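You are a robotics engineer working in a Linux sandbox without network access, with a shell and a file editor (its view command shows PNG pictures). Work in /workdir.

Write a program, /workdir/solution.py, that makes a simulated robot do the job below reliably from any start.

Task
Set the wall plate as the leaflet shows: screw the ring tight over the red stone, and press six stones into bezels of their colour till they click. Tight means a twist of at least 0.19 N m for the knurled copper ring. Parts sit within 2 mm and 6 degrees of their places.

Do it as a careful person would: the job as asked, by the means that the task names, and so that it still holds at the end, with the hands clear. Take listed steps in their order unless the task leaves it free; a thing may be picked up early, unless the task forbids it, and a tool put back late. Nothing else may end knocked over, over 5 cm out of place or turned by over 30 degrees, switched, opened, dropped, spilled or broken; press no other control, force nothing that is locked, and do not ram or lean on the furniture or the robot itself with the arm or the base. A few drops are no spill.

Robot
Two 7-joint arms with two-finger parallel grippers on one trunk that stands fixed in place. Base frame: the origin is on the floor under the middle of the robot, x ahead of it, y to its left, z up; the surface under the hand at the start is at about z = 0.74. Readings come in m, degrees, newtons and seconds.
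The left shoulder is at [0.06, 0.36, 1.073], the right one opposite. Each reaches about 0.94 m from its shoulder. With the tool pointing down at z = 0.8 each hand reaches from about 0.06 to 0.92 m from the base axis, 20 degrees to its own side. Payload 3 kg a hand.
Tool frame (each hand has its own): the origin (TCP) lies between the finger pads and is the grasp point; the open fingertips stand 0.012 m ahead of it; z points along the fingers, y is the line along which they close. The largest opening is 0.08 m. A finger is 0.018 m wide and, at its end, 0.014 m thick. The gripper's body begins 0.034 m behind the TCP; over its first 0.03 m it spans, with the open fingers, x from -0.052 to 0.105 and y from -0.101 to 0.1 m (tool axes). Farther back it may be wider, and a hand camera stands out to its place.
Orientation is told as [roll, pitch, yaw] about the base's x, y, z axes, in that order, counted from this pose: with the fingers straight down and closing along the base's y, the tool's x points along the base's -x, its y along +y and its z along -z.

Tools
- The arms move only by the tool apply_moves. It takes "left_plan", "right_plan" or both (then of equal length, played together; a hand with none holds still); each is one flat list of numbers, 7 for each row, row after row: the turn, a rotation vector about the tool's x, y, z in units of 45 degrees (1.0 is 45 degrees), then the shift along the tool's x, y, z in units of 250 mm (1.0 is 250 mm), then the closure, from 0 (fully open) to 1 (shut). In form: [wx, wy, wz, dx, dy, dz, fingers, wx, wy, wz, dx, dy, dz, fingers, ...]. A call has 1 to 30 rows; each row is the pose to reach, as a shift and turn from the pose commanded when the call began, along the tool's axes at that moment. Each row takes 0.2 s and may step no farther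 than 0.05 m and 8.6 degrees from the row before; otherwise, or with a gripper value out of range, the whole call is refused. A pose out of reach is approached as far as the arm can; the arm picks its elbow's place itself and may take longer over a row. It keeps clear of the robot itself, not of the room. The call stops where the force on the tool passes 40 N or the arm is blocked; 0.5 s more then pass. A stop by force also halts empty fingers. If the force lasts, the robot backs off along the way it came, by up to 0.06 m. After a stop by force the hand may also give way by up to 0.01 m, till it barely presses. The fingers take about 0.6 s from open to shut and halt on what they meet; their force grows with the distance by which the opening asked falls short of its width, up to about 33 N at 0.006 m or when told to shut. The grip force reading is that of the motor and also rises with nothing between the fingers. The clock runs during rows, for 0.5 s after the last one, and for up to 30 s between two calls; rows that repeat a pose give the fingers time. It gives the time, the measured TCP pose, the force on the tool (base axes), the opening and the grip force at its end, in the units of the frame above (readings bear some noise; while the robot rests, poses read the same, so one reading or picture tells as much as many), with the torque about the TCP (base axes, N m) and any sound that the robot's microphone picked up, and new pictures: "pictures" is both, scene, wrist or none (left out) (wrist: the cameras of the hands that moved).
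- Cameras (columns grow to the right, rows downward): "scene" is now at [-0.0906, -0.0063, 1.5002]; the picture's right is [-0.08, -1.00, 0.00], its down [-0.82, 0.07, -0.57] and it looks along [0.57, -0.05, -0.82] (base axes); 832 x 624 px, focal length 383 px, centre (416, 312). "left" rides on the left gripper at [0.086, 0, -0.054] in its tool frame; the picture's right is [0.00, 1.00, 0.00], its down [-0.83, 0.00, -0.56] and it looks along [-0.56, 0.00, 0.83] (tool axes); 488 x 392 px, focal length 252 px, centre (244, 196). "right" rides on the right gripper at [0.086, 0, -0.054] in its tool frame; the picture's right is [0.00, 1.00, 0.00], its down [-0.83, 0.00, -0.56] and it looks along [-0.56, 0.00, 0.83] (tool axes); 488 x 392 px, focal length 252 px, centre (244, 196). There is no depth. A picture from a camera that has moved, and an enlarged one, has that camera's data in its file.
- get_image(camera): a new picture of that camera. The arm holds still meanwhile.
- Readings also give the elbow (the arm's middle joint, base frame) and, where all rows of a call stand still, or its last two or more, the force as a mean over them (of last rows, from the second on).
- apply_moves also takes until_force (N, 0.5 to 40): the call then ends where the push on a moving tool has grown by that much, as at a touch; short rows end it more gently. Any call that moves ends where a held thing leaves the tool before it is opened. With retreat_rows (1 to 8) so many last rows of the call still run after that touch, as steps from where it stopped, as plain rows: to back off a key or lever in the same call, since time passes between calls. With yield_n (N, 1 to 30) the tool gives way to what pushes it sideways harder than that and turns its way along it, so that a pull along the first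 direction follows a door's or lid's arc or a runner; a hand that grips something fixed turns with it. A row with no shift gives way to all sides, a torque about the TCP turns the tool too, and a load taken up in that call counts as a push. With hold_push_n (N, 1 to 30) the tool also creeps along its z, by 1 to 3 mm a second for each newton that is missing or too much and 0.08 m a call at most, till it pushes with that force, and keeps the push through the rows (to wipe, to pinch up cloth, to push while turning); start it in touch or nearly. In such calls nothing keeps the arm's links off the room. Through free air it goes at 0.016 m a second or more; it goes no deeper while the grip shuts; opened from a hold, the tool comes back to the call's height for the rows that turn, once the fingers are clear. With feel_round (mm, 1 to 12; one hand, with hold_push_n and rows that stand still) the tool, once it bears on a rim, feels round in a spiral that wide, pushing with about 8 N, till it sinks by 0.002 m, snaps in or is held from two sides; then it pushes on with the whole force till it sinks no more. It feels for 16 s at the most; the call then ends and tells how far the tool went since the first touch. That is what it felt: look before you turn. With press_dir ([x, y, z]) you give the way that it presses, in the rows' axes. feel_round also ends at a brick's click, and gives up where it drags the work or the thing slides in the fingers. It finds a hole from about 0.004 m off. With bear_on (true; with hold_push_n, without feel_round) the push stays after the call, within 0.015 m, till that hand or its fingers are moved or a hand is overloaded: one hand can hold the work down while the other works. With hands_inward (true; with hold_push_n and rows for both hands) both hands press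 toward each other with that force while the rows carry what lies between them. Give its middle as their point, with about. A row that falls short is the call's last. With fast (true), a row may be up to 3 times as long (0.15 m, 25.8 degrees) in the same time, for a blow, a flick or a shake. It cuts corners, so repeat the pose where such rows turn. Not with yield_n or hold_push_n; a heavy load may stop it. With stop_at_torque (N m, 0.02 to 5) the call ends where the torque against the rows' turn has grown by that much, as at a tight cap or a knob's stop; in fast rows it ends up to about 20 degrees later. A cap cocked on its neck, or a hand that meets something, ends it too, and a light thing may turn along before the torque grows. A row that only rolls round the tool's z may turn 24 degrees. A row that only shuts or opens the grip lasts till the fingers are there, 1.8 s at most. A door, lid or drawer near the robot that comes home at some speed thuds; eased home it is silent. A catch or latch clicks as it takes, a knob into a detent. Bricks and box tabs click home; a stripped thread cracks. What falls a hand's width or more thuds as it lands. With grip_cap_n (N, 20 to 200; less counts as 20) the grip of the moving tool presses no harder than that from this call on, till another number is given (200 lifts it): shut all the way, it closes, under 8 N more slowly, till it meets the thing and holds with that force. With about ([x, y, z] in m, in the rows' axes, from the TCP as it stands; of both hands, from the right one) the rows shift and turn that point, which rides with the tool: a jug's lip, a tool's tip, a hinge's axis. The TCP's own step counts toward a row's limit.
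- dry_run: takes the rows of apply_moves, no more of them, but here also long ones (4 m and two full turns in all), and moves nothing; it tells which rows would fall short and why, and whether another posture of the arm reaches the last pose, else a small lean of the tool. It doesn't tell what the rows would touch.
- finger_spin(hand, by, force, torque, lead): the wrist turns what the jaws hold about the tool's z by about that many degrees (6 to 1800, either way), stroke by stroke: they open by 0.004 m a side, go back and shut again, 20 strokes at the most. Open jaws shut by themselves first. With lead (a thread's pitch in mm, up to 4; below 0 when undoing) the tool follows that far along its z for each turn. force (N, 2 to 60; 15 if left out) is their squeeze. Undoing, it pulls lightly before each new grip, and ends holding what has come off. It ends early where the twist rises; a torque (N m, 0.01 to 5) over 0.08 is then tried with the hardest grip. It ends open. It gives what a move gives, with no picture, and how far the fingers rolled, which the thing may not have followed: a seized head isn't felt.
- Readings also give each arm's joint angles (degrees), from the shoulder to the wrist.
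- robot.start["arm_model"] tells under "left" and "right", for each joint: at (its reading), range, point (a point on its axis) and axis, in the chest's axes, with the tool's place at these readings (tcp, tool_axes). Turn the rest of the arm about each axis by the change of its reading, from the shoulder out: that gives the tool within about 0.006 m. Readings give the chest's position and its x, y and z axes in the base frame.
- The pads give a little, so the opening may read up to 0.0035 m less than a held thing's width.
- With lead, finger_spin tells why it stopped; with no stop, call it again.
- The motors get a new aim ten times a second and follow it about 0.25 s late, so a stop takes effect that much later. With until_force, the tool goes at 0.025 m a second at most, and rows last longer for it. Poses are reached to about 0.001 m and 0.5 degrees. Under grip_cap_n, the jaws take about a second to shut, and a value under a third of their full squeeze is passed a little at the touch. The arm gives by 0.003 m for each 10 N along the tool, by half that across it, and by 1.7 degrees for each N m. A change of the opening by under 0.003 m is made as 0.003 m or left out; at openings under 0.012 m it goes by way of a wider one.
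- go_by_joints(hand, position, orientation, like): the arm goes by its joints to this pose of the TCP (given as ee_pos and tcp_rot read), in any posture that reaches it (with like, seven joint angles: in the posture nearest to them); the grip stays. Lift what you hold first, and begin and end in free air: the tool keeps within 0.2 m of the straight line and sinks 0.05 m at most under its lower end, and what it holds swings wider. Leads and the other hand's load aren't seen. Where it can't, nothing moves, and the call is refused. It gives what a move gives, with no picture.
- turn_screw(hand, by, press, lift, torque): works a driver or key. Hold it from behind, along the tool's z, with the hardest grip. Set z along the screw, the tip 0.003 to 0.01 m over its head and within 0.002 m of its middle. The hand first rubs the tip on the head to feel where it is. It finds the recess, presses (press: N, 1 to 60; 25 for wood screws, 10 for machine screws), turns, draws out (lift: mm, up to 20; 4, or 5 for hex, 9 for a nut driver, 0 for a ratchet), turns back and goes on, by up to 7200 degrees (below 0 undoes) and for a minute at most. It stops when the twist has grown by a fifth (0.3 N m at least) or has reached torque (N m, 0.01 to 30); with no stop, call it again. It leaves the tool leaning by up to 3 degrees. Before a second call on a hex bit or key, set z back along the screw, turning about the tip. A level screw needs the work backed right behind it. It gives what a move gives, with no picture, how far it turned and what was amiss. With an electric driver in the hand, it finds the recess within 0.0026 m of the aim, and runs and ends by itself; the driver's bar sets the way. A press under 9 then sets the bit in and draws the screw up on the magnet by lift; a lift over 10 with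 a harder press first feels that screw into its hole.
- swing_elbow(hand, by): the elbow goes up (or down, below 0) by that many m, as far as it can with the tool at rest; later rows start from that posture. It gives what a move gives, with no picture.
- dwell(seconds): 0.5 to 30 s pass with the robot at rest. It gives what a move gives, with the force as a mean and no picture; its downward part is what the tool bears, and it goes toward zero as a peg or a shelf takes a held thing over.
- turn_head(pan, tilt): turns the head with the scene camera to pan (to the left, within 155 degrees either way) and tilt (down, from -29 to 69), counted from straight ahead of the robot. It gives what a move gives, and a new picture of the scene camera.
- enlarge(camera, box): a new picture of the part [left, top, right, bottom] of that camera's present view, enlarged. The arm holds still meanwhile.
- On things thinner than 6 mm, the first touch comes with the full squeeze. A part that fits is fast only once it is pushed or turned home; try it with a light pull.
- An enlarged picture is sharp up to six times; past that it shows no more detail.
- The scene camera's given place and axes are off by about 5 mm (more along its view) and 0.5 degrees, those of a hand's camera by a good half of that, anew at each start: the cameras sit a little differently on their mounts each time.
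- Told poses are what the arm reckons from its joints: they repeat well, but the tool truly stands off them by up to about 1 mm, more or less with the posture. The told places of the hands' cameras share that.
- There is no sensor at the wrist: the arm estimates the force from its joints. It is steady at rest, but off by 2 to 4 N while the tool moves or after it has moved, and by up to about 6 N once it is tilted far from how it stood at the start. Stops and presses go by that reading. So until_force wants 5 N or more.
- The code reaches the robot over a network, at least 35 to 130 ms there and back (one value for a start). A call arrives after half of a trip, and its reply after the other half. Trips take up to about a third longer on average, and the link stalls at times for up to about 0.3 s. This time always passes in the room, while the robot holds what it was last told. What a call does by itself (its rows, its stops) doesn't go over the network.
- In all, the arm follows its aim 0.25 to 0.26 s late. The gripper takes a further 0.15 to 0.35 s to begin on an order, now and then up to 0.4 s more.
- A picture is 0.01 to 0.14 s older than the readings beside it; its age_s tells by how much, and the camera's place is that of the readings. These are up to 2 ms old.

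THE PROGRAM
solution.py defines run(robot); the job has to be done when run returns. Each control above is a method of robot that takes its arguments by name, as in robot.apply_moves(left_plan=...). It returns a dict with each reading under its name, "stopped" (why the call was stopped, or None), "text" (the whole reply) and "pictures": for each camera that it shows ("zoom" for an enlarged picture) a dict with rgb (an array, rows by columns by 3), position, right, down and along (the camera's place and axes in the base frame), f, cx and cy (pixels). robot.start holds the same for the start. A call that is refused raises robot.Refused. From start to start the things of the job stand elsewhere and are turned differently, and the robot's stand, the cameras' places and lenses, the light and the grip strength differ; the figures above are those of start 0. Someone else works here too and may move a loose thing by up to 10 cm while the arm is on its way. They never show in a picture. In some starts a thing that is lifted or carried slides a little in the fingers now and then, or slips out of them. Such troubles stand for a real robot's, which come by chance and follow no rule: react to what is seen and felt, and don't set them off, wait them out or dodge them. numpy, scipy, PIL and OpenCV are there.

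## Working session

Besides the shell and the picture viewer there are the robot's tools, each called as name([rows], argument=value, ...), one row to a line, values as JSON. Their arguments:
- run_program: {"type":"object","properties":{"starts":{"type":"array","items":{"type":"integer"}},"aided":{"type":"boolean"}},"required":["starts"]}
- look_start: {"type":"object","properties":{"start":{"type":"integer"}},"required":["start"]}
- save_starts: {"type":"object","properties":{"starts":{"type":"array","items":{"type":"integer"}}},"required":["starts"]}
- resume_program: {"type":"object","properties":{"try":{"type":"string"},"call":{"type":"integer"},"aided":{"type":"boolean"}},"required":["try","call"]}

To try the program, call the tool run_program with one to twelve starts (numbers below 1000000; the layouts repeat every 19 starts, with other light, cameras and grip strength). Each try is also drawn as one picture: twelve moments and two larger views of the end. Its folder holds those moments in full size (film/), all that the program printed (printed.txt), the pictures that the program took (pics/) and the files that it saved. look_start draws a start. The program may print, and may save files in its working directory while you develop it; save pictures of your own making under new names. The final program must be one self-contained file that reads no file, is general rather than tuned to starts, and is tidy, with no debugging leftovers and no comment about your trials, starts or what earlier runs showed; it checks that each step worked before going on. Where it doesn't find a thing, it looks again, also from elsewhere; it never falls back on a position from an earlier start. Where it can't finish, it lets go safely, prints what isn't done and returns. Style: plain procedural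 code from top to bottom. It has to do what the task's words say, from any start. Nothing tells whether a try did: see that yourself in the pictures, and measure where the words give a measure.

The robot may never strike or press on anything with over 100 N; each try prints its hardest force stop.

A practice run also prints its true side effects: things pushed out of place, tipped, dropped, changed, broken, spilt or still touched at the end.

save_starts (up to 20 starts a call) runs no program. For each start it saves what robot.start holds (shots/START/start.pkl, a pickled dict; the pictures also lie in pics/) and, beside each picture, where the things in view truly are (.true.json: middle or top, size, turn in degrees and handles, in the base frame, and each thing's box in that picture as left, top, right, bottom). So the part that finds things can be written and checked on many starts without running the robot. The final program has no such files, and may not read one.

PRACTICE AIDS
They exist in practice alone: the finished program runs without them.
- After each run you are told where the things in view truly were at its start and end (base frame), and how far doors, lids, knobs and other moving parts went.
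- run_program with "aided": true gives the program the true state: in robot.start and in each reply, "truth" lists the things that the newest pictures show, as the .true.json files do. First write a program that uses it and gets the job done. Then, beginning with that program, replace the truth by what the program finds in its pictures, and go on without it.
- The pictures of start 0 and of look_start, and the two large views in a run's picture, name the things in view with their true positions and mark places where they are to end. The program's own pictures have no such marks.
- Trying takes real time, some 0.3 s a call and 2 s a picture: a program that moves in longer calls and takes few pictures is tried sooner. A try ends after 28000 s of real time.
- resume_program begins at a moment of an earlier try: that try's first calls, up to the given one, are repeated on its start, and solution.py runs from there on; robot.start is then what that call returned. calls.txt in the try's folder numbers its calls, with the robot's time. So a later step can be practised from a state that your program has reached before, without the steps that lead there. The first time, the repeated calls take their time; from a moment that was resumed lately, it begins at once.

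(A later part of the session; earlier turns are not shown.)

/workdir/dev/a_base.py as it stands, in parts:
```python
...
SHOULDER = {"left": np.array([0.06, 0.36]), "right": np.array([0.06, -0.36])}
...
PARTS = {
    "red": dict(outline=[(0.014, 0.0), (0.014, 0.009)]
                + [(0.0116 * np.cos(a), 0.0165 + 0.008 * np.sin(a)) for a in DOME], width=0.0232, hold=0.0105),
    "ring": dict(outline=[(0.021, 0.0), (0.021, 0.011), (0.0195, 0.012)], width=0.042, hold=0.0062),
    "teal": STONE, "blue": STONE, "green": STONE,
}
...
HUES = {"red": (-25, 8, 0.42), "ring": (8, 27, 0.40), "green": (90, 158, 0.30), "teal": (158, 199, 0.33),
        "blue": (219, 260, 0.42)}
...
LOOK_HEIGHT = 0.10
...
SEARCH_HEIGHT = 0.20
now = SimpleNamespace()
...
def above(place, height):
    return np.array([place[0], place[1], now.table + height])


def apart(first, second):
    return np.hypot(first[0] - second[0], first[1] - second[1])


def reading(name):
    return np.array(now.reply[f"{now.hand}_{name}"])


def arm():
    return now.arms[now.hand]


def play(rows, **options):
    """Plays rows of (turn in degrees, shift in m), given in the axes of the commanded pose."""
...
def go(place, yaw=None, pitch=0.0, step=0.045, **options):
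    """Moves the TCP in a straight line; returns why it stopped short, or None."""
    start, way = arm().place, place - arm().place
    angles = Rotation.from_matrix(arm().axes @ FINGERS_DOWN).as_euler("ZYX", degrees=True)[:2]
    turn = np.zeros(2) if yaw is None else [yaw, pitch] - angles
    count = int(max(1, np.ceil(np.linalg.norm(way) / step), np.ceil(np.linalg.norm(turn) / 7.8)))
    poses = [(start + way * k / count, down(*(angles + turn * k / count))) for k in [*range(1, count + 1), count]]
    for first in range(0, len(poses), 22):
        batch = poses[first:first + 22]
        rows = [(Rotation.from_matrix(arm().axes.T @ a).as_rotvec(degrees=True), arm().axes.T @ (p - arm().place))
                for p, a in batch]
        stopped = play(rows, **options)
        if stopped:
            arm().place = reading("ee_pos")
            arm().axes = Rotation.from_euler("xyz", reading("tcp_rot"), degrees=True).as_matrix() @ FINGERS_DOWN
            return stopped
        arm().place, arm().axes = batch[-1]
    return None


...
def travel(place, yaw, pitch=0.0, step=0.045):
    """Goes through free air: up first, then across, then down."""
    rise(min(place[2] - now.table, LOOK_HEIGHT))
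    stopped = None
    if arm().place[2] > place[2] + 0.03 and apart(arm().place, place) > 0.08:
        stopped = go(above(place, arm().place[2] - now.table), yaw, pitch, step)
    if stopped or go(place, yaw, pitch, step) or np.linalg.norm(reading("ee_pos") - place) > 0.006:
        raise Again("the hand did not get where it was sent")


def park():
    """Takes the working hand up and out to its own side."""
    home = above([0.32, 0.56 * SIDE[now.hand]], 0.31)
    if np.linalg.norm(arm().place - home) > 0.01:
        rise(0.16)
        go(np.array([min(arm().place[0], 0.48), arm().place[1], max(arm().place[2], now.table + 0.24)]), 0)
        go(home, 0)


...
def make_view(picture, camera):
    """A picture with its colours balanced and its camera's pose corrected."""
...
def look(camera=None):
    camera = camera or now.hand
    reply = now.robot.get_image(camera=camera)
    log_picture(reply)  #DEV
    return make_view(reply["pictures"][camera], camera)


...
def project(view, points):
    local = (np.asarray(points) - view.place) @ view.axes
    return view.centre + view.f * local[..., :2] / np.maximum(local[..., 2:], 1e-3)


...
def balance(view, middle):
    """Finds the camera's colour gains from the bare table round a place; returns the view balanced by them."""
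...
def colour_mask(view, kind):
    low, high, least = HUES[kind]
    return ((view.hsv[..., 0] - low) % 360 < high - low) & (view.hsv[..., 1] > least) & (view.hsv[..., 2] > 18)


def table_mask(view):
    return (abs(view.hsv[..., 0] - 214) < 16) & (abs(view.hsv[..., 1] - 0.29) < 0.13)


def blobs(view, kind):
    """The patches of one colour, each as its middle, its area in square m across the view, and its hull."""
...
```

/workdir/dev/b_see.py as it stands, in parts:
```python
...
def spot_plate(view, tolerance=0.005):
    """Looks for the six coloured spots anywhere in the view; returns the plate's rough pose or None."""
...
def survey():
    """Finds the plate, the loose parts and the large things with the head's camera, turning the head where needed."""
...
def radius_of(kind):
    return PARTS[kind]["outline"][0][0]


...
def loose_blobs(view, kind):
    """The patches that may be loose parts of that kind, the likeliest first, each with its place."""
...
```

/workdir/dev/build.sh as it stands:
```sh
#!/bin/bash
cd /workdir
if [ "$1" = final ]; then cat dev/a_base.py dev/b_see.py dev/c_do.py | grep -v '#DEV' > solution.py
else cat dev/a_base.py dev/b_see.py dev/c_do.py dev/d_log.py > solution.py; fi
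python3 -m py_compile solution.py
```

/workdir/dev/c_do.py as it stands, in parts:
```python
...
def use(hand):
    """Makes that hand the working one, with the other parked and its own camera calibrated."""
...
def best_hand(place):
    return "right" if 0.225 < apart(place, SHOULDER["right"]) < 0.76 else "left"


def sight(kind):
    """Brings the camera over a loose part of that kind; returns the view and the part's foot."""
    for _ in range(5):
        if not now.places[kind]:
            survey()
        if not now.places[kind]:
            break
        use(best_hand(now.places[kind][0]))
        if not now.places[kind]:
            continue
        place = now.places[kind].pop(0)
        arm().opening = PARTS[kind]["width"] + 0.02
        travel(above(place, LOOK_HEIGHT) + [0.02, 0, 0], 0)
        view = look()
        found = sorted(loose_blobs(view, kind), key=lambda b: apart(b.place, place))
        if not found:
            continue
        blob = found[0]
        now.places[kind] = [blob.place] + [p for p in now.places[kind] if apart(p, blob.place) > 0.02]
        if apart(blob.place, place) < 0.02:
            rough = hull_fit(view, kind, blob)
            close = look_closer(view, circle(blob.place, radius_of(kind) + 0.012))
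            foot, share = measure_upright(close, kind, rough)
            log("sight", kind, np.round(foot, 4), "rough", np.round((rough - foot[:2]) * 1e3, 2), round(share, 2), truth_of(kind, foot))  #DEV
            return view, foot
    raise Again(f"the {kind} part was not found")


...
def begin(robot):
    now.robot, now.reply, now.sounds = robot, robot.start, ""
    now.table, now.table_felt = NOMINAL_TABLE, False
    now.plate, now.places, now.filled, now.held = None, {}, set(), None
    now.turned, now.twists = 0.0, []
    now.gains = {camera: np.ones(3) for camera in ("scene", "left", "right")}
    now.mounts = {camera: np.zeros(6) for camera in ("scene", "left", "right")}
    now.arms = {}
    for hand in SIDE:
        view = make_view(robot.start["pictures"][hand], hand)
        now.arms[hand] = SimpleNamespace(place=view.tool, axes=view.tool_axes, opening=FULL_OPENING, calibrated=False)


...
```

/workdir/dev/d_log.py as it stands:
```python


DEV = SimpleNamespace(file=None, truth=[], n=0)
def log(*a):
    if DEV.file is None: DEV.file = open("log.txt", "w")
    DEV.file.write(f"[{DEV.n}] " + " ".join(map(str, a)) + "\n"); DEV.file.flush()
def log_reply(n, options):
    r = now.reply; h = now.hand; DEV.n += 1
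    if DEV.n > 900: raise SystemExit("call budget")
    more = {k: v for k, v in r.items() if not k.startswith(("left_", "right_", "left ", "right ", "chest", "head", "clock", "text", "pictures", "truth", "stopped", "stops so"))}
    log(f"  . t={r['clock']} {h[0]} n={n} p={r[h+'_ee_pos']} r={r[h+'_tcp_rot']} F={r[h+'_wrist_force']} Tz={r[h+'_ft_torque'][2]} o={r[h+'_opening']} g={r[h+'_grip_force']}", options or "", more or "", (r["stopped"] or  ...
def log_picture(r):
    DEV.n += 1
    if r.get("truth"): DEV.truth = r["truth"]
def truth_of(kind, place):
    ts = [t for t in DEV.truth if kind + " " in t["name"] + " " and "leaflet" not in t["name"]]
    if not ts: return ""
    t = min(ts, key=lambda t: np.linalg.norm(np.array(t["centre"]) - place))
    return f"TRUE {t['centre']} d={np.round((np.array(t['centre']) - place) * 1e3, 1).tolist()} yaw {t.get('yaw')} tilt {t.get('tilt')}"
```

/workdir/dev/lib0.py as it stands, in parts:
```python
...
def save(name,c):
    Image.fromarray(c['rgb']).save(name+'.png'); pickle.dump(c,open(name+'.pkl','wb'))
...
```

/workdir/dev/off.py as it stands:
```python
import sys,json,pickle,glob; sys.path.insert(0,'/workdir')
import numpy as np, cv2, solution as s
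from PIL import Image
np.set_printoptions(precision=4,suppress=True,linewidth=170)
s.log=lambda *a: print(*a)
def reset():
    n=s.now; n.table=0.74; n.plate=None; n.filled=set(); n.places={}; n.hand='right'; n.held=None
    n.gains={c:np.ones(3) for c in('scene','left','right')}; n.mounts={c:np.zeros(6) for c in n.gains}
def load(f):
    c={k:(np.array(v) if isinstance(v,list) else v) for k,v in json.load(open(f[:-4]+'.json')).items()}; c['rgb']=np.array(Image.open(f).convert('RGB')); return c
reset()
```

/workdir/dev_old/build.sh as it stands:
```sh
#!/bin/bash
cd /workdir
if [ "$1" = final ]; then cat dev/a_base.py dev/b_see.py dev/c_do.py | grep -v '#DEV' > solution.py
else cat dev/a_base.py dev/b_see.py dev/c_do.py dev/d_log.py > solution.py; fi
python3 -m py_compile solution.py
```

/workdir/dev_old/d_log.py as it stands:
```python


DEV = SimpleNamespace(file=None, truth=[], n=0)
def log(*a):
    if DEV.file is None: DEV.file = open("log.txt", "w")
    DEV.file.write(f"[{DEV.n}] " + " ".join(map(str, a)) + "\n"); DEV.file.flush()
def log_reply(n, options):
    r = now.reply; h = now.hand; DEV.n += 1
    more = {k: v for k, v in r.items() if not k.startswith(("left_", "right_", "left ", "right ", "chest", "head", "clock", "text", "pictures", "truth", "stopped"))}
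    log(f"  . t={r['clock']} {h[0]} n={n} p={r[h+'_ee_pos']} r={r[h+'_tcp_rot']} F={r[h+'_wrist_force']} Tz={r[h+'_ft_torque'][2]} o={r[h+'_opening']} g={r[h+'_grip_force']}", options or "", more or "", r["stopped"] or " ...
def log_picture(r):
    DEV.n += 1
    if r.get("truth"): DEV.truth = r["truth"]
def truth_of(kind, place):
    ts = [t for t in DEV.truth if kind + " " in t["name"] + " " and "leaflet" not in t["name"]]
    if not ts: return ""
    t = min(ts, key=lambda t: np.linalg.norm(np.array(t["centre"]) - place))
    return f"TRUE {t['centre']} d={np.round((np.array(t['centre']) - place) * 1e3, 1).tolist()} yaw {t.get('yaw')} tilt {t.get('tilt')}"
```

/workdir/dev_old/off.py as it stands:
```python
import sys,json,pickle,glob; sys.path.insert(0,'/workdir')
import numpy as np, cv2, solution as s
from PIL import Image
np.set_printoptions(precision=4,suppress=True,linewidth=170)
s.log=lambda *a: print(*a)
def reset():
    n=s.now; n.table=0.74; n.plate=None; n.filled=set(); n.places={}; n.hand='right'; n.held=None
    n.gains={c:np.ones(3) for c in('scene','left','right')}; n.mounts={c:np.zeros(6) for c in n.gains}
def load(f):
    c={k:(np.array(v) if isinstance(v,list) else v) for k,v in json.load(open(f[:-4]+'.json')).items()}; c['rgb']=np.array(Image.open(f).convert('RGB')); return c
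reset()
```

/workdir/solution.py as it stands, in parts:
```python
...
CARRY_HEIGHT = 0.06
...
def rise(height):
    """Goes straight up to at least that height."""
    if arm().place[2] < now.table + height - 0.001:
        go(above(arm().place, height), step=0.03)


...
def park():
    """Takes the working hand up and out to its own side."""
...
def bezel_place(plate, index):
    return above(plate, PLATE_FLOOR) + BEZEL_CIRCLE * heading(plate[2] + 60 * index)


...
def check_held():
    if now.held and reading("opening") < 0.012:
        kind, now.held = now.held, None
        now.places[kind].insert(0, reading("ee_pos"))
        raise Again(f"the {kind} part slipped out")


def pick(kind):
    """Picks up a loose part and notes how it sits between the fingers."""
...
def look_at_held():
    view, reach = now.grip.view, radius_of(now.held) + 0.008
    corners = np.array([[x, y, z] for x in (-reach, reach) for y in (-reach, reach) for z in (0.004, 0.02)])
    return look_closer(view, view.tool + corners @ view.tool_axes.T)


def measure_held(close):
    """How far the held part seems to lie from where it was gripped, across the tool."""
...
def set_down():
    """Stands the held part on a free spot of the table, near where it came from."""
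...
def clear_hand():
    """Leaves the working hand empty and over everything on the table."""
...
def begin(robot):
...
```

```bash
cd /workdir; awk -F'[][]' '$2>=229 && $2<=243' runs/013_start4/log.txt | cut -c1-200; grep survey runs/013_start5/log.txt | head -1 | cut -c1-400; ls runs/013_start5/pics | grep zoom.png | head -3
```

```text
[229]   . t=279.6 r n=2 p=[0.4554, -0.119, 0.7928] r=[0.0, 0.2, -0.1] F=[0.3, 1.1, 0.4] Tz=-0.16 o=0.0 g=30.9   
[230]   . t=281.4 r n=7 p=[0.4557, -0.1192, 0.7793] r=[0.0, 0.2, -0.1] F=[0.1, 1.2, 0.7] Tz=-0.04 o=0.0 g=30.6 {'until_force': 6}  stopped in row 7 (right hand): the force on the tool changed by as mu
[231]   . t=283.0 r n=5 p=[0.4557, -0.1192, 0.778] r=[0.2, 0.2, -0.2] F=[-6.2, -0.7, 26.8] Tz=0.04 o=0.0 g=31.5 {'hold_push_n': 25} {'heard': 'snap'} 
[231] pressed snap -0.8
[232]   . t=284.0 r n=2 p=[0.4559, -0.1192, 0.809] r=[0.0, 0.2, -0.1] F=[-0.9, 0.7, -0.5] Tz=-0.03 o=0.0 g=31.0   
[234]   . t=285.2 r n=3 p=[0.4556, -0.1192, 0.8409] r=[0.0, 0.2, -0.1] F=[-1.1, -0.8, -1.3] Tz=-0.08 o=0.04 g=0.2   
[235]   . t=287.1 r n=6 p=[0.2951, -0.2561, 0.8405] r=[0.0, 0.0, -0.1] F=[0.3, 0.0, -0.8] Tz=0.01 o=0.04 g=0.1   
[235] AGAIN the hand did not get where it was sent
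[236]   . t=289.3 r n=8 p=[0.5882, -0.2569, 0.8406] r=[0.0, 0.1, 0.0] F=[-0.6, -0.2, 1.0] Tz=0.0 o=0.04 g=0.1   
[236] AGAIN the hand did not get where it was sent
[237]   . t=290.6 r n=4 p=[0.5881, -0.2569, 0.9007] r=[0.0, 0.0, 0.0] F=[-0.4, -0.1, -0.6] Tz=0.03 o=0.04 g=0.1   
[238]   . t=292.0 r n=4 p=[0.4871, -0.2568, 0.9805] r=[0.0, 0.0, 0.0] F=[0.6, 0.2, -0.2] Tz=0.04 o=0.04 g=0.0   
[239]   . t=294.4 r n=9 p=[0.3274, -0.5535, 1.0506] r=[0.1, 0.0, 0.0] F=[-0.6, 0.6, -1.2] Tz=-0.04 o=0.04 g=0.0   
[241] survey [0.5006, -0.1383, 273.8432] {'red': [], 'ring': [], 'teal': [], 'blue': [], 'green': [[0.268, -0.259, 0.749]]}
[242]   . t=297.9 r n=8 p=[0.2951, -0.2527, 1.0507] r=[0.0, 0.0, 0.0] F=[0.0, -0.4, 0.0] Tz=-0.04 o=0.04 g=0.1   
[243]   . t=299.8 r n=6 p=[0.2955, -0.2528, 0.8409] r=[0.0, 0.1, 0.0] F=[0.7, -0.8, -1.1] Tz=-0.04 o=0.04 g=0.1   
[243] AGAIN the hand did not get where it was sent
[6] survey [0.4554, 0.0297, 247.1] {'red': [[0.279, 0.051, 0.751]], 'ring': [], 'teal': [[0.322, -0.023, 0.749], [0.439, 0.179, 0.749]], 'blue': [[0.326, -0.131, 0.749], [0.381, 0.182, 0.749]], 'green': [[0.589, 0.069, 0.749], [0.598, -0.124, 0.749]]}
008_zoom.png
034_zoom.png
040_zoom.png
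```

```bash
cd /workdir; cat > dev/t.py <<'E'
from off import *
f=s.make_view(load('runs/013_start5/pics/007_scene.png'),'scene'); s.balance(f,[0.47,-0.04])
v=s.make_view(load('runs/013_start5/pics/008_zoom.png'),'scene')
s.now.plate=s.spot_plate(v); print(s.now.plate, s.now.gains)
p=s.project(v,np.array([0.287,0.16,0.746])); print(p)
x,y=p.astype(int)
for b in s.blobs(v,'ring'):
    if np.linalg.norm(b.middle-p)<40: print(b.middle,b.area/(np.pi*.021**2))
c=v.picture['rgb'][y-45:y+45,x-45:x+45]; m=s.colour_mask(v,'ring')[y-45:y+45,x-45:x+45]; t=s.table_mask(v)[y-45:y+45,x-45:x+45]
h=v.hsv[y-45:y+45,x-45:x+45]; print(h[27:36:2,38:52:3].round(2).reshape(-1,3).T)
im=np.hstack([c,np.dstack([m*255]*3),np.dstack([t*255]*3)]).astype(np.uint8)
Image.fromarray(im).resize((810,270),0).save('v/t.png')
E
python3 dev/t.py
```

```text
[  0.4554   0.0297 247.1   ] {'scene': array([0.9445, 1.    , 1.0417]), 'left': array([1., 1., 1.]), 'right': array([1., 1., 1.])}
[186.9716 433.7319]
[187.4877 452.8661] 0.2141489410464341
[172.6971 424.8047] 0.05089229425504713
[[  6.72  20.35  16.59  18.91 349.72  26.2   28.6   27.81  29.74  30.56  26.57  27.33  28.38  28.83  30.21  26.59  26.5   28.13  31.17  31.45  27.65  23.25  25.2
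   32.51  33.39]
 [  0.15   0.21   0.23   0.18   0.08   0.35   0.35   0.35   0.33   0.28   0.42   0.4    0.39   0.38   0.35   0.42   0.41   0.38   0.34   0.34   0.36   0.44   0.39
    0.3    0.32]
 [136.55 165.68 170.62 146.1  125.77 237.99 242.39 241.91 241.33 226.56 240.83 242.3  243.2  240.38 243.65 241.88 241.97 243.44 243.68 243.66 219.74 192.31 200.24
  227.51 242.97]]
```

View /workdir/v/t.png

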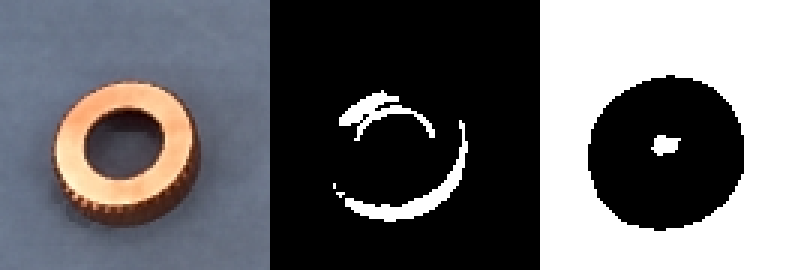

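```bash
cd /workdir; python3 - <<'E'
a=open('dev/a_base.py').read()
a=a.replace('''        stopped = play(rows, **options)
        if stopped:
            arm().place''','''        stopped = play(rows, **options)
        if not stopped and np.linalg.norm(reading("ee_pos") - batch[-1][0]) > 0.005:
            now.beyond.append((now.hand, place))
            stopped = "out of reach"
        if stopped:
            arm().place''')
a=a.replace('''    if stopped or go(place, yaw, pitch, step) or np.linalg.norm(reading("ee_pos") - place) > 0.006:''','''    if stopped or go(place, yaw, pitch, step):''')
a=a.replace('''    if np.linalg.norm(arm().place - home) > 0.01:''','''    if np.linalg.norm(arm().place - home) > 0.03:''')
a=a.replace('''    return make_view(reply["pictures"][camera], camera)
''','''    view = make_view(reply["pictures"][camera], camera)
    if camera == now.hand and np.linalg.norm(view.tool - arm().place) > 0.0018:
        arm().place, arm().axes = view.tool, view.tool_axes
    return view
''')
a=a.replace('''    low, high, least = HUES[kind]
    return ((view.hsv[..., 0] - low) % 360 < high - low) & (view.hsv[..., 1] > least) & (view.hsv[..., 2] > 18)
''','''    low, high, least = HUES[kind]
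    hue, saturation, value = np.moveaxis(view.hsv, 2, 0)
    mask = ((hue - low) % 360 < high - low) & (saturation > least) & (value > 18)
    if kind == "ring":
        mask |= (view.picture["rgb"][..., 0] > 235) & (hue > low) & (hue < 62) & (saturation > 0.15)
    return mask
''')
open('dev/a_base.py','w').write(a)
c=open('dev/c_do.py').read()
c=c.replace('''    return "right" if 0.225 < apart(place, SHOULDER["right"]) < 0.76 else "left"
''','''    """The right hand, unless the place is awkward for it or it has fallen short there."""
    def trouble(hand):
        awkward = not 0.258 < apart(place, SHOULDER[hand]) < 0.76
        return awkward + 2 * sum(h == hand and apart(place, p) < 0.05 for h, p in now.beyond)

    return min(("right", "left"), key=trouble)


def search(kind):
    """Looks for the loose parts of a kind with the head's camera, and then with the hand's from several places."""
    survey()
    for x, y in ((-0.15, 0.0), (-0.15, 0.12), (0.0, 0.08), (0.0, -0.1)):
        if now.places[kind]:
            return
        use("right")
        travel(above([max(now.plate[0] + x, 0.36), now.plate[1] + y], SEARCH_HEIGHT), 0)
        now.places[kind] = [blob.place for blob in loose_blobs(look(), kind)]
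''')
c=c.replace('''        if not now.places[kind]:
            survey()
        if not now.places[kind]:
            break''','''        if not now.places[kind]:
            search(kind)
        if not now.places[kind]:
            break''')
c=c.replace('''        place = now.places[kind].pop(0)
        arm().opening = PARTS[kind]["width"] + 0.02
        travel(above(place, LOOK_HEIGHT) + [0.02, 0, 0], 0)
''','''        arm().opening = PARTS[kind]["width"] + 0.02
        travel(above(now.places[kind][0], LOOK_HEIGHT) + [0.02, 0, 0], 0)
        place = now.places[kind].pop(0)
''')
c=c.replace("    now.turned, now.twists = 0.0, []\n","    now.turned, now.twists, now.beyond = 0.0, [], []\n")
open('dev/c_do.py','w').write(c)
E
dev/build.sh
cat > dev/t.py <<'E'
from off import *
import glob,os
# ring blobs in all surveys
for d in sorted(glob.glob('runs/01[23]_start*')):
    reset()
    z=sorted(glob.glob(d+'/pics/*_zoom.png'))[0]; n=int(os.path.basename(z)[:3])
    f=s.make_view(load(d+f'/pics/{n-1:03d}_scene.png'),'scene'); s.balance(f,[0.47,-0.04])
    v=s.make_view(load(z),'scene'); s.now.plate=s.spot_plate(v)
    print(d[5:],{k:[(round(b.area/np.pi/s.radius_of(k)**2,2),round(float(b.on_table),2)) for b in s.loose_blobs(v,k)] for k in s.PARTS})
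reset()
d='runs/013_start4'
f=s.make_view(load(d+'/pics/007_scene.png'),'scene'); s.balance(f,[0.47,-0.04])
zs=[z for z in sorted(glob.glob(d+'/pics/*_zoom.png')) if int(os.path.basename(z)[:3])>240]
v=s.make_view(load(zs[0]),'scene'); 
x,y=s.project(v,np.array([0.561,-0.267,0.749])).astype(int)
c=v.picture['rgb'][y-60:y+60,x-60:x+60]; m=s.colour_mask(v,'green')[y-60:y+60,x-60:x+60]; t=s.table_mask(v)[y-60:y+60,x-60:x+60]
Image.fromarray(np.hstack([c,np.dstack([m*255]*3),np.dstack([t*255]*3)]).astype(np.uint8)).resize((720,240),0).save('v/t.png')
E
python3 dev/t.py | sed 's/np.float64//g'
```

```text
012_start1 {'red': [((0.86), 1.0)], 'ring': [((0.86), 1.0)], 'teal': [((1.14), 0.86), ((1.14), 0.85)], 'blue': [((1.06), 1.0), ((1.11), 1.0)], 'green': [((0.99), 1.0), ((1.06), 1.0)]}
012_start2 {'red': [((0.87), 0.89)], 'ring': [((0.87), 1.0)], 'teal': [((1.13), 1.0), ((1.11), 1.0)], 'blue': [((1.06), 1.0), ((1.1), 1.0)], 'green': [((0.98), 1.0), ((0.98), 1.0)]}
012_start3 {'red': [((0.88), 1.0)], 'ring': [((0.87), 1.0)], 'teal': [((1.12), 1.0), ((1.17), 1.0)], 'blue': [((1.0), 1.0), ((1.1), 1.0)], 'green': [((0.97), 1.0), ((0.99), 1.0)]}
013_start10 {'red': [((0.87), 1.0)], 'ring': [((0.8), 0.93)], 'teal': [((1.16), 1.0), ((1.21), 1.0)], 'blue': [((1.01), 1.0), ((1.1), 1.0)], 'green': [((1.0), 1.0), ((1.01), 1.0)]}
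013_start11 {'red': [((0.94), 1.0)], 'ring': [((0.88), 1.0)], 'teal': [((1.15), 1.0), ((1.19), 0.73)], 'blue': [((1.11), 1.0), ((1.18), 1.0)], 'green': [((1.09), 1.0), ((1.03), 0.9)]}
013_start4 {'red': [((0.88), 1.0)], 'ring': [((0.88), 1.0)], 'teal': [((1.12), 1.0), ((1.17), 1.0)], 'blue': [((1.06), 1.0), ((1.03), 0.88), ((1.37), 0.29)], 'green': [((1.02), 1.0), ((1.05), 1.0)]}
013_start5 {'red': [((0.78), 1.0)], 'ring': [((0.88), 1.0)], 'teal': [((1.11), 1.0), ((1.15), 1.0)], 'blue': [((1.05), 1.0), ((1.08), 1.0)], 'green': [((1.02), 1.0), ((1.06), 1.0)]}
013_start6 {'red': [((0.86), 0.85)], 'ring': [((0.86), 1.0)], 'teal': [((1.11), 1.0), ((1.13), 0.87)], 'blue': [((1.1), 1.0), ((1.0), 0.92)], 'green': [((1.0), 1.0), ((1.06), 1.0)]}
013_start7 {'red': [((0.87), 1.0)], 'ring': [((0.86), 0.9)], 'teal': [((1.14), 1.0), ((1.16), 0.76)], 'blue': [((1.08), 1.0), ((1.1), 1.0)], 'green': [((1.02), 1.0), ((1.0), 0.89)]}
013_start8 {'red': [((0.88), 0.81)], 'ring': [((0.79), 0.94)], 'teal': [((1.1), 1.0), ((1.13), 1.0)], 'blue': [((1.04), 1.0), ((1.08), 1.0)], 'green': [((0.97), 1.0), ((0.98), 1.0)]}
013_start9 {'red': [((0.9), 1.0)], 'ring': [((0.85), 1.0)], 'teal': [((1.13), 1.0), ((1.14), 1.0)], 'blue': [((1.04), 1.0), ((1.1), 1.0)], 'green': [((0.98), 1.0), ((1.03), 1.0)]}
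```

View /workdir/v/t.png

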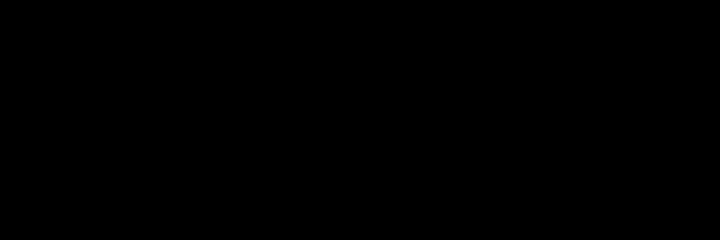

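```bash
cd /workdir; cat > dev/t.py <<'E'
from off import *
import glob,os
d='runs/013_start4'
f=s.make_view(load(d+'/pics/007_scene.png'),'scene'); s.balance(f,[0.47,-0.04])
zs=[z for z in sorted(glob.glob(d+'/pics/*_zoom.png')) if load(z)['position'][2]>1.3]
print(zs[:3])
v=s.make_view(load(zs[0]),'scene'); s.now.plate=s.spot_plate(v)
print([(b.place,b.middle) for b in s.loose_blobs(v,'blue')])
v=s.make_view(load(zs[1]),'scene')
print(s.project(v,np.array([0.561,-0.267,0.749])))
Image.fromarray(v.picture['rgb']).save('v/t.png')
E
python3 dev/t.py
```

```text
['runs/013_start4/pics/008_zoom.png', 'runs/013_start4/pics/278_zoom.png', 'runs/013_start4/pics/286_zoom.png']
[(array([ 0.3553, -0.217 ,  0.7485]), array([603.6588, 364.6704])), (array([0.4341, 0.0817, 0.7485]), array([285.2375, 294.9833])), (array([0.8465, 0.0335, 0.7485]), array([341.606 ,  19.8265]))]
[497.619  189.0897]
```

View /workdir/v/t.png

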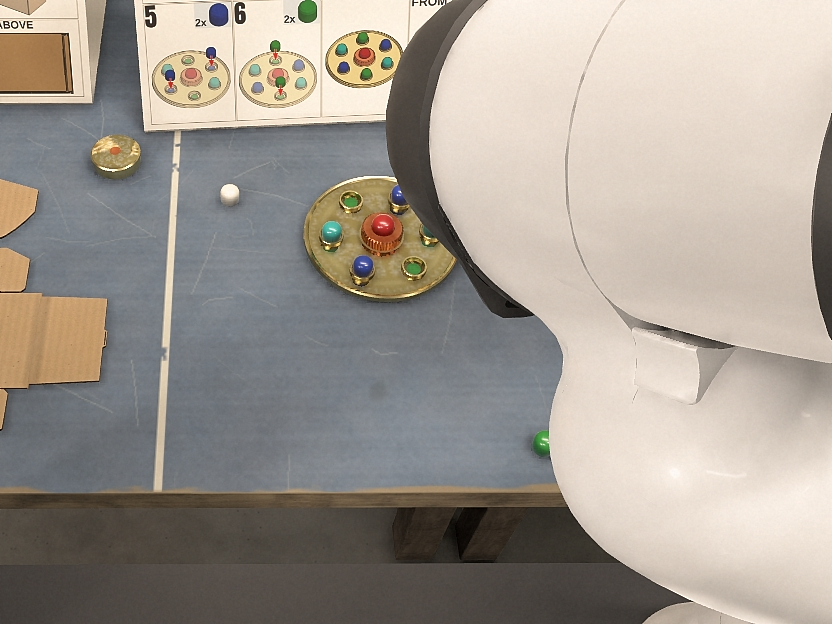

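```bash
cd /workdir; python3 - <<'E'
d=open('dev/d_log.py').read()
d=d.replace('''g={r[h+'_grip_force']}",''','''g={r[h+'_grip_force']} e={[round(v,2) for v in r[h+'_elbow']]}",''')
open('dev/d_log.py','w').write(d)
E
cat > dev/x1.py <<'E'

def run(robot):
    begin(robot)
    now.hand = "left"; park(); now.hand = "right"
    survey(); use("right")
    log("joints", now.reply["right_joint angles"])
    if abs(now.plate[0]-0.6) < 0.02:
        arm().opening = 0.03
        for yaw, spot in ((-90, [0.33, 0.04]),):
            for pitch in (45, 55, 65, -30):
                try:
                    travel(above(spot, 0.08), yaw, pitch)
                    st = go(above(spot, 0.008), step=0.004, until_force=6)
                    log("PROBE", yaw, pitch, reading("ee_pos"), st and st[:60], now.reply["right_joint angles"])
                    look("scene")
                    go(above(spot, 0.08))
                except Again as e: log("PROBE fail", yaw, pitch, reading("ee_pos"))
        travel(above(spot, 0.1), 0)
    for n in range(22):
        if DEV.n > 800: break
        kind = ["teal", "blue", "green", "red"][n % 4]
        try:
            pick(kind)
            travel(above(bezel_place(now.plate, n % 6), CARRY_HEIGHT), 30, step=0.03); check_held()
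            measure_held(look_at_held())
            set_down()
        except Again as e:
            log("AGAIN", e, reading("ee_pos"))
            if not now.held:
                rise(0.1); look(); log("AFTER", truth_of(kind, reading("ee_pos")))
            try: clear_hand()
            except Again: pass
E
dev/build.sh; cat dev/x1.py >> solution.py
```

```text
(no output)
```

run_program(starts=[11,6], aided=true)

```text
start 11: the program ran to its end; ended at 582 s after 462 calls; force stops 0; side effects: none; picture: runs/014_start11/film.png
truly, at the start (base frame, m): engraved wall plate middle [0.601, -0.056, 0.748], turned -90.0 degrees; large red stone middle [0.452, -0.154, 0.752], turned 108.0 degrees; teal stone middle [0.454, 0.141, 0.749], turned -104.0 degrees; blue stone middle [0.66, -0.23, 0.749], turned -125.0 degrees; green stone middle [0.542, 0.1, 0.749], turned -15.0 degrees; teal stone middle [0.419, -0.106, 0.749], turned 86.0 degrees; blue stone middle [0.373, -0.139, 0.749], turned 57.0 degrees; green stone middle [0.519, -0.174, 0.749], turned -117.0 degrees; knurled copper ring middle [0.383, -0.043, 0.746], turned -147.0 degrees; brown mailer right inner wall middle [0.48, 0.214, 0.741], turned to -0.0 degrees (shut 90.0, open 0.0); brown mailer right wall top middle [0.48, 0.247, 0.741], turned to -0.0 degrees (shut 90.0, open 0.0); brown mailer right outer wall middle [0.48, 0.281, 0.741], turned to -0.0 degrees (shut 90.0, open 0.0); brown mailer right back ear middle [0.56, 0.293, 0.741], turned to 0.0 degrees (shut 90.0, open 0.0); white stone middle [0.655, 0.065, 0.749], turned -90.0 degrees; brown mailer right front ear middle [0.399, 0.293, 0.741], turned to -0.0 degrees (shut 90.0, open 0.0); brown mailer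 right lid wing middle [0.642, 0.301, 0.741], turned to 0.0 degrees (shut 90.0, open 0.0)
truly, at the end (base frame, m): engraved wall plate middle [0.601, -0.056, 0.748], turned -90.0 degrees; large red stone middle [0.382, -0.154, 0.752], turned 103.0 degrees; teal stone middle [0.454, 0.141, 0.749], turned -104.0 degrees; blue stone middle [0.66, -0.23, 0.749], turned -125.0 degrees; green stone middle [0.542, 0.1, 0.749], turned -15.0 degrees; teal stone middle [0.418, -0.108, 0.749], turned 85.0 degrees; blue stone middle [0.379, -0.236, 0.749], turned 47.0 degrees; green stone middle [0.519, -0.173, 0.749], turned -123.0 degrees; knurled copper ring middle [0.383, -0.043, 0.746], turned -147.0 degrees; yellow stone middle [0.585, -0.205, 0.749], turned -90.0 degrees; brown mailer left front ear middle [0.399, 0.498, 0.741], turned to -0.0 degrees (shut 90.0, open 0.0); polishing caddy middle [0.52, -0.497, 0.758], turned -90.0 degrees; brown mailer left inner wall middle [0.48, 0.576, 0.741], turned to -0.0 degrees (shut 90.0, open 0.0); brown mailer left wall top middle [0.48, 0.543, 0.741], turned to -0.0 degrees (shut 90.0, open 0.0); brown mailer left outer wall middle [0.48, 0.509, 0.741], turned to -0.0 degrees (shut 90.0, open 0.0); brown mailer front wall middle [0.398, 0.395, 0.741], turned to 0.0 degrees (shut 90.0, open 0.0)
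truly, parts that move: brown mailer right inner wall turns from 90 (shut) to 0 (open) degrees: -0 at the start, -0 to -0 on the way, -0 at the end; brown mailer right wall top turns from 90 (shut) to 0 (open) degrees: -0 at the start, -0 to -0 on the way, -0 at the end; brown mailer right outer wall turns from 90 (shut) to 0 (open) degrees: -0 at the start, -0 to -0 on the way, -0 at the end; brown mailer right back ear turns from 90 (shut) to 0 (open) degrees: 0 at the start, 0 to 0 on the way, 0 at the end; brown mailer right front ear turns from 90 (shut) to 0 (open) degrees: -0 at the start, -0 to -0 on the way, -0 at the end; brown mailer right lid wing turns from 90 (shut) to 0 (open) degrees: 0 at the start, 0 to 0 on the way, 0 at the end; brown mailer left front ear turns from 90 (shut) to 0 (open) degrees: -0 at the start, -0 to -0 on the way, -0 at the end; brown mailer left wall top turns from 90 (shut) to 0 (open) degrees: -0 at the start, -0 to -0 on the way, -0 at the end

start 6: the program ran to its end; ended at 506 s after 465 calls; force stops 0; side effects: none; picture: runs/014_start6/film.png
truly, at the start (base frame, m): engraved wall plate middle [0.451, 0.017, 0.748], turned 161.0 degrees; large red stone middle [0.34, 0.185, 0.752], turned -110.0 degrees; teal stone middle [0.531, 0.163, 0.749], turned 82.0 degrees; blue stone middle [0.601, -0.193, 0.749], turned -169.0 degrees; green stone middle [0.45, -0.154, 0.749], turned -120.0 degrees; teal stone middle [0.301, -0.061, 0.749], turned 97.0 degrees; blue stone middle [0.388, 0.171, 0.749], turned 46.0 degrees; green stone middle [0.497, -0.163, 0.749], turned 163.0 degrees; knurled copper ring middle [0.351, -0.144, 0.746], turned 145.0 degrees; polish flask middle [0.675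, -0.317, 0.787], turned -90.0 degrees; rouge stick middle [0.675, -0.397, 0.775], turned -90.0 degrees; round brass pill case middle [0.66, 0.24, 0.749], turned -90.0 degrees; brown mailer right lid wing middle [0.592, 0.351, 0.741], turned to 0.0 degrees (shut 90.0, open 0.0); brown mailer right back ear middle [0.51, 0.343, 0.741], turned to 0.0 degrees (shut 90.0, open 0.0); yellow stone middle [0.535, -0.155, 0.749], turned -90.0 degrees; white stone middle [0.605, 0.115, 0.749], turned -90.0 degrees
truly, at the end (base frame, m): engraved wall plate middle [0.451, 0.017, 0.748], turned 161.0 degrees; large red stone middle [0.311, 0.135, 0.752], turned -105.0 degrees; teal stone middle [0.531, 0.163, 0.749], turned 82.0 degrees; blue stone middle [0.603, -0.193, 0.749], turned -178.0 degrees; green stone middle [0.45, -0.153, 0.749], turned -118.0 degrees; teal stone middle [0.313, -0.041, 0.749], turned 107.0 degrees; blue stone middle [0.388, 0.171, 0.749], turned 46.0 degrees; green stone middle [0.497, -0.163, 0.749], turned 163.0 degrees; knurled copper ring middle [0.351, -0.144, 0.746], turned 145.0 degrees; yellow stone middle [0.535, -0.155, 0.749], turned -90.0 degrees; polish flask middle [0.675, -0.317, 0.787], turned -90.0 degrees; rouge stick middle [0.675, -0.397, 0.775], turned -90.0 degrees; wall plate leaflet middle [0.768, -0.005, 0.873], turned -88.0 degrees; brown mailer left front ear middle [0.349, 0.548, 0.741], turned to -0.0 degrees (shut 90.0, open 0.0); white stone middle [0.605, 0.115, 0.749], turned -90.0 degrees; brown mailer left outer wall middle [0.43, 0.559, 0.741], turned to -0.0 degrees (shut 90.0, open 0.0)
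truly, parts that move: brown mailer right lid wing turns from 90 (shut) to 0 (open) degrees: 0 at the start, 0 to 0 on the way, 0 at the end; brown mailer right back ear turns from 90 (shut) to 0 (open) degrees: 0 at the start, 0 to 0 on the way, 0 at the end; brown mailer right inner wall turns from 90 (shut) to 0 (open) degrees: -0 at the start, -0 to -0 on the way, -0 at the end; brown mailer right wall top turns from 90 (shut) to 0 (open) degrees: -0 at the start, -0 to -0 on the way, -0 at the end; brown mailer right outer wall turns from 90 (shut) to 0 (open) degrees: -0 at the start, -0 to -0 on the way, -0 at the end; brown mailer left front ear turns from 90 (shut) to 0 (open) degrees: -0 at the start, -0 to -0 on the way, -0 at the end; brown mailer left outer wall turns from 90 (shut) to 0 (open) degrees: -0 at the start, -0 to -0 on the way, -0 at the end; brown mailer left wall top turns from 90 (shut) to 0 (open) degrees: -0 at the start, -0 to -0 on the way, -0 at the end
```

```bash
cd /workdir; python3 dev/sum.py '014_*' | cut -c1-220; grep -h "PROBE\|AFTER\|joints" runs/014_*/log.txt | cut -c1-220; grep -o "e=\[.*\]" runs/014_start11/log.txt | cut -c1-24 | awk 'NR%25==4' | tr '\n' ' '
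```

```text
== 014_start6 grip 26.7 
   low  | pressed  | ring 
== 014_start11 grip 42.9 
   slide [-0.02, -0.69, 0.6] [117] in hand [ 2.36 -0.65] 0.69 TRUE [0.6, -0.108, 0.786] d=[0.2, -0.9, 9.1] yaw 154.0 tilt 0 opening 0.0214
   slide [-0.38, -0.69, 0.79] [257] in hand [ 0.24 -0.72] 0.54 TRUE [0.646, -0.083, 0.789] d=[0.2, -0.9, 7.8] yaw -23.0 tilt 2 opening 0.0184
   [411] AGAIN the fingers met something [ 0.5193 -0.1726  0.78 [411] AGAIN the fingers met something [ 0.5193 -0.1726  0.7848]
   [459] AGAIN the fingers met something [ 0.3788 -0.2356  0.78 [459] AGAIN the fingers met something [ 0.3788 -0.2356  0.7893]
   low  | pressed  | ring 
[24] joints [17.2, 36.6, 12.3, 110.4, -12.7, 34.4, 37.8]
[27] PROBE -90 45 [0.3296 0.0401 0.7552] stopped in row 18 (right hand): the force on the tool change [10.3, 37.6, 38.1, 132.8, 135.7, 18.4, -7.7]
[31] PROBE -90 55 [0.3296 0.0397 0.7569] stopped in row 18 (right hand): the force on the tool change [3.6, 39.8, 40.0, 136.1, 131.2, 28.7, -9.4]
[35] PROBE -90 65 [0.3306 0.0412 0.7685] stopped in row 15 (right hand): the force on the tool change [-2.2, 41.7, 41.1, 139.0, 125.9, 39.6, -10.5]
[39] PROBE -90 -30 [0.3303 0.039  0.7545] stopped in row 19 (right hand): the force on the tool change [123.5, 70.4, -63.8, 115.4, 51.0, 69.8, 118.6]
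[413] AFTER TRUE [0.519, -0.173, 0.749] d=[-0.2, 0.3, -91.4] yaw -123.0 tilt 0
[461] AFTER TRUE [0.379, -0.236, 0.749] d=[0.0, -0.1, -91.4] yaw 47.0 tilt 0
[24] joints [19.6, 29.1, 22.2, 127.1, -23.3, 27.6, 60.1]
e=[-0.1, -0.35, 1.36] e=[-0.07, -0.08, 1.18] e=[0.08, -0.16, 1.33] e=[0.1, -0.2, 1.35] e=[0.18, -0.2, 1.33] e=[0.16, -0.2, 1.34] e=[0.21, -0.16, 1.29] e=[0.18, -0.18, 1.32] e=[0.18, -0.18, 1.31] e=[0.26, -0.18, 1.25] e=[0.28, -0.41, 1.31] e=[0.11, -0.31, 1.39] 
```

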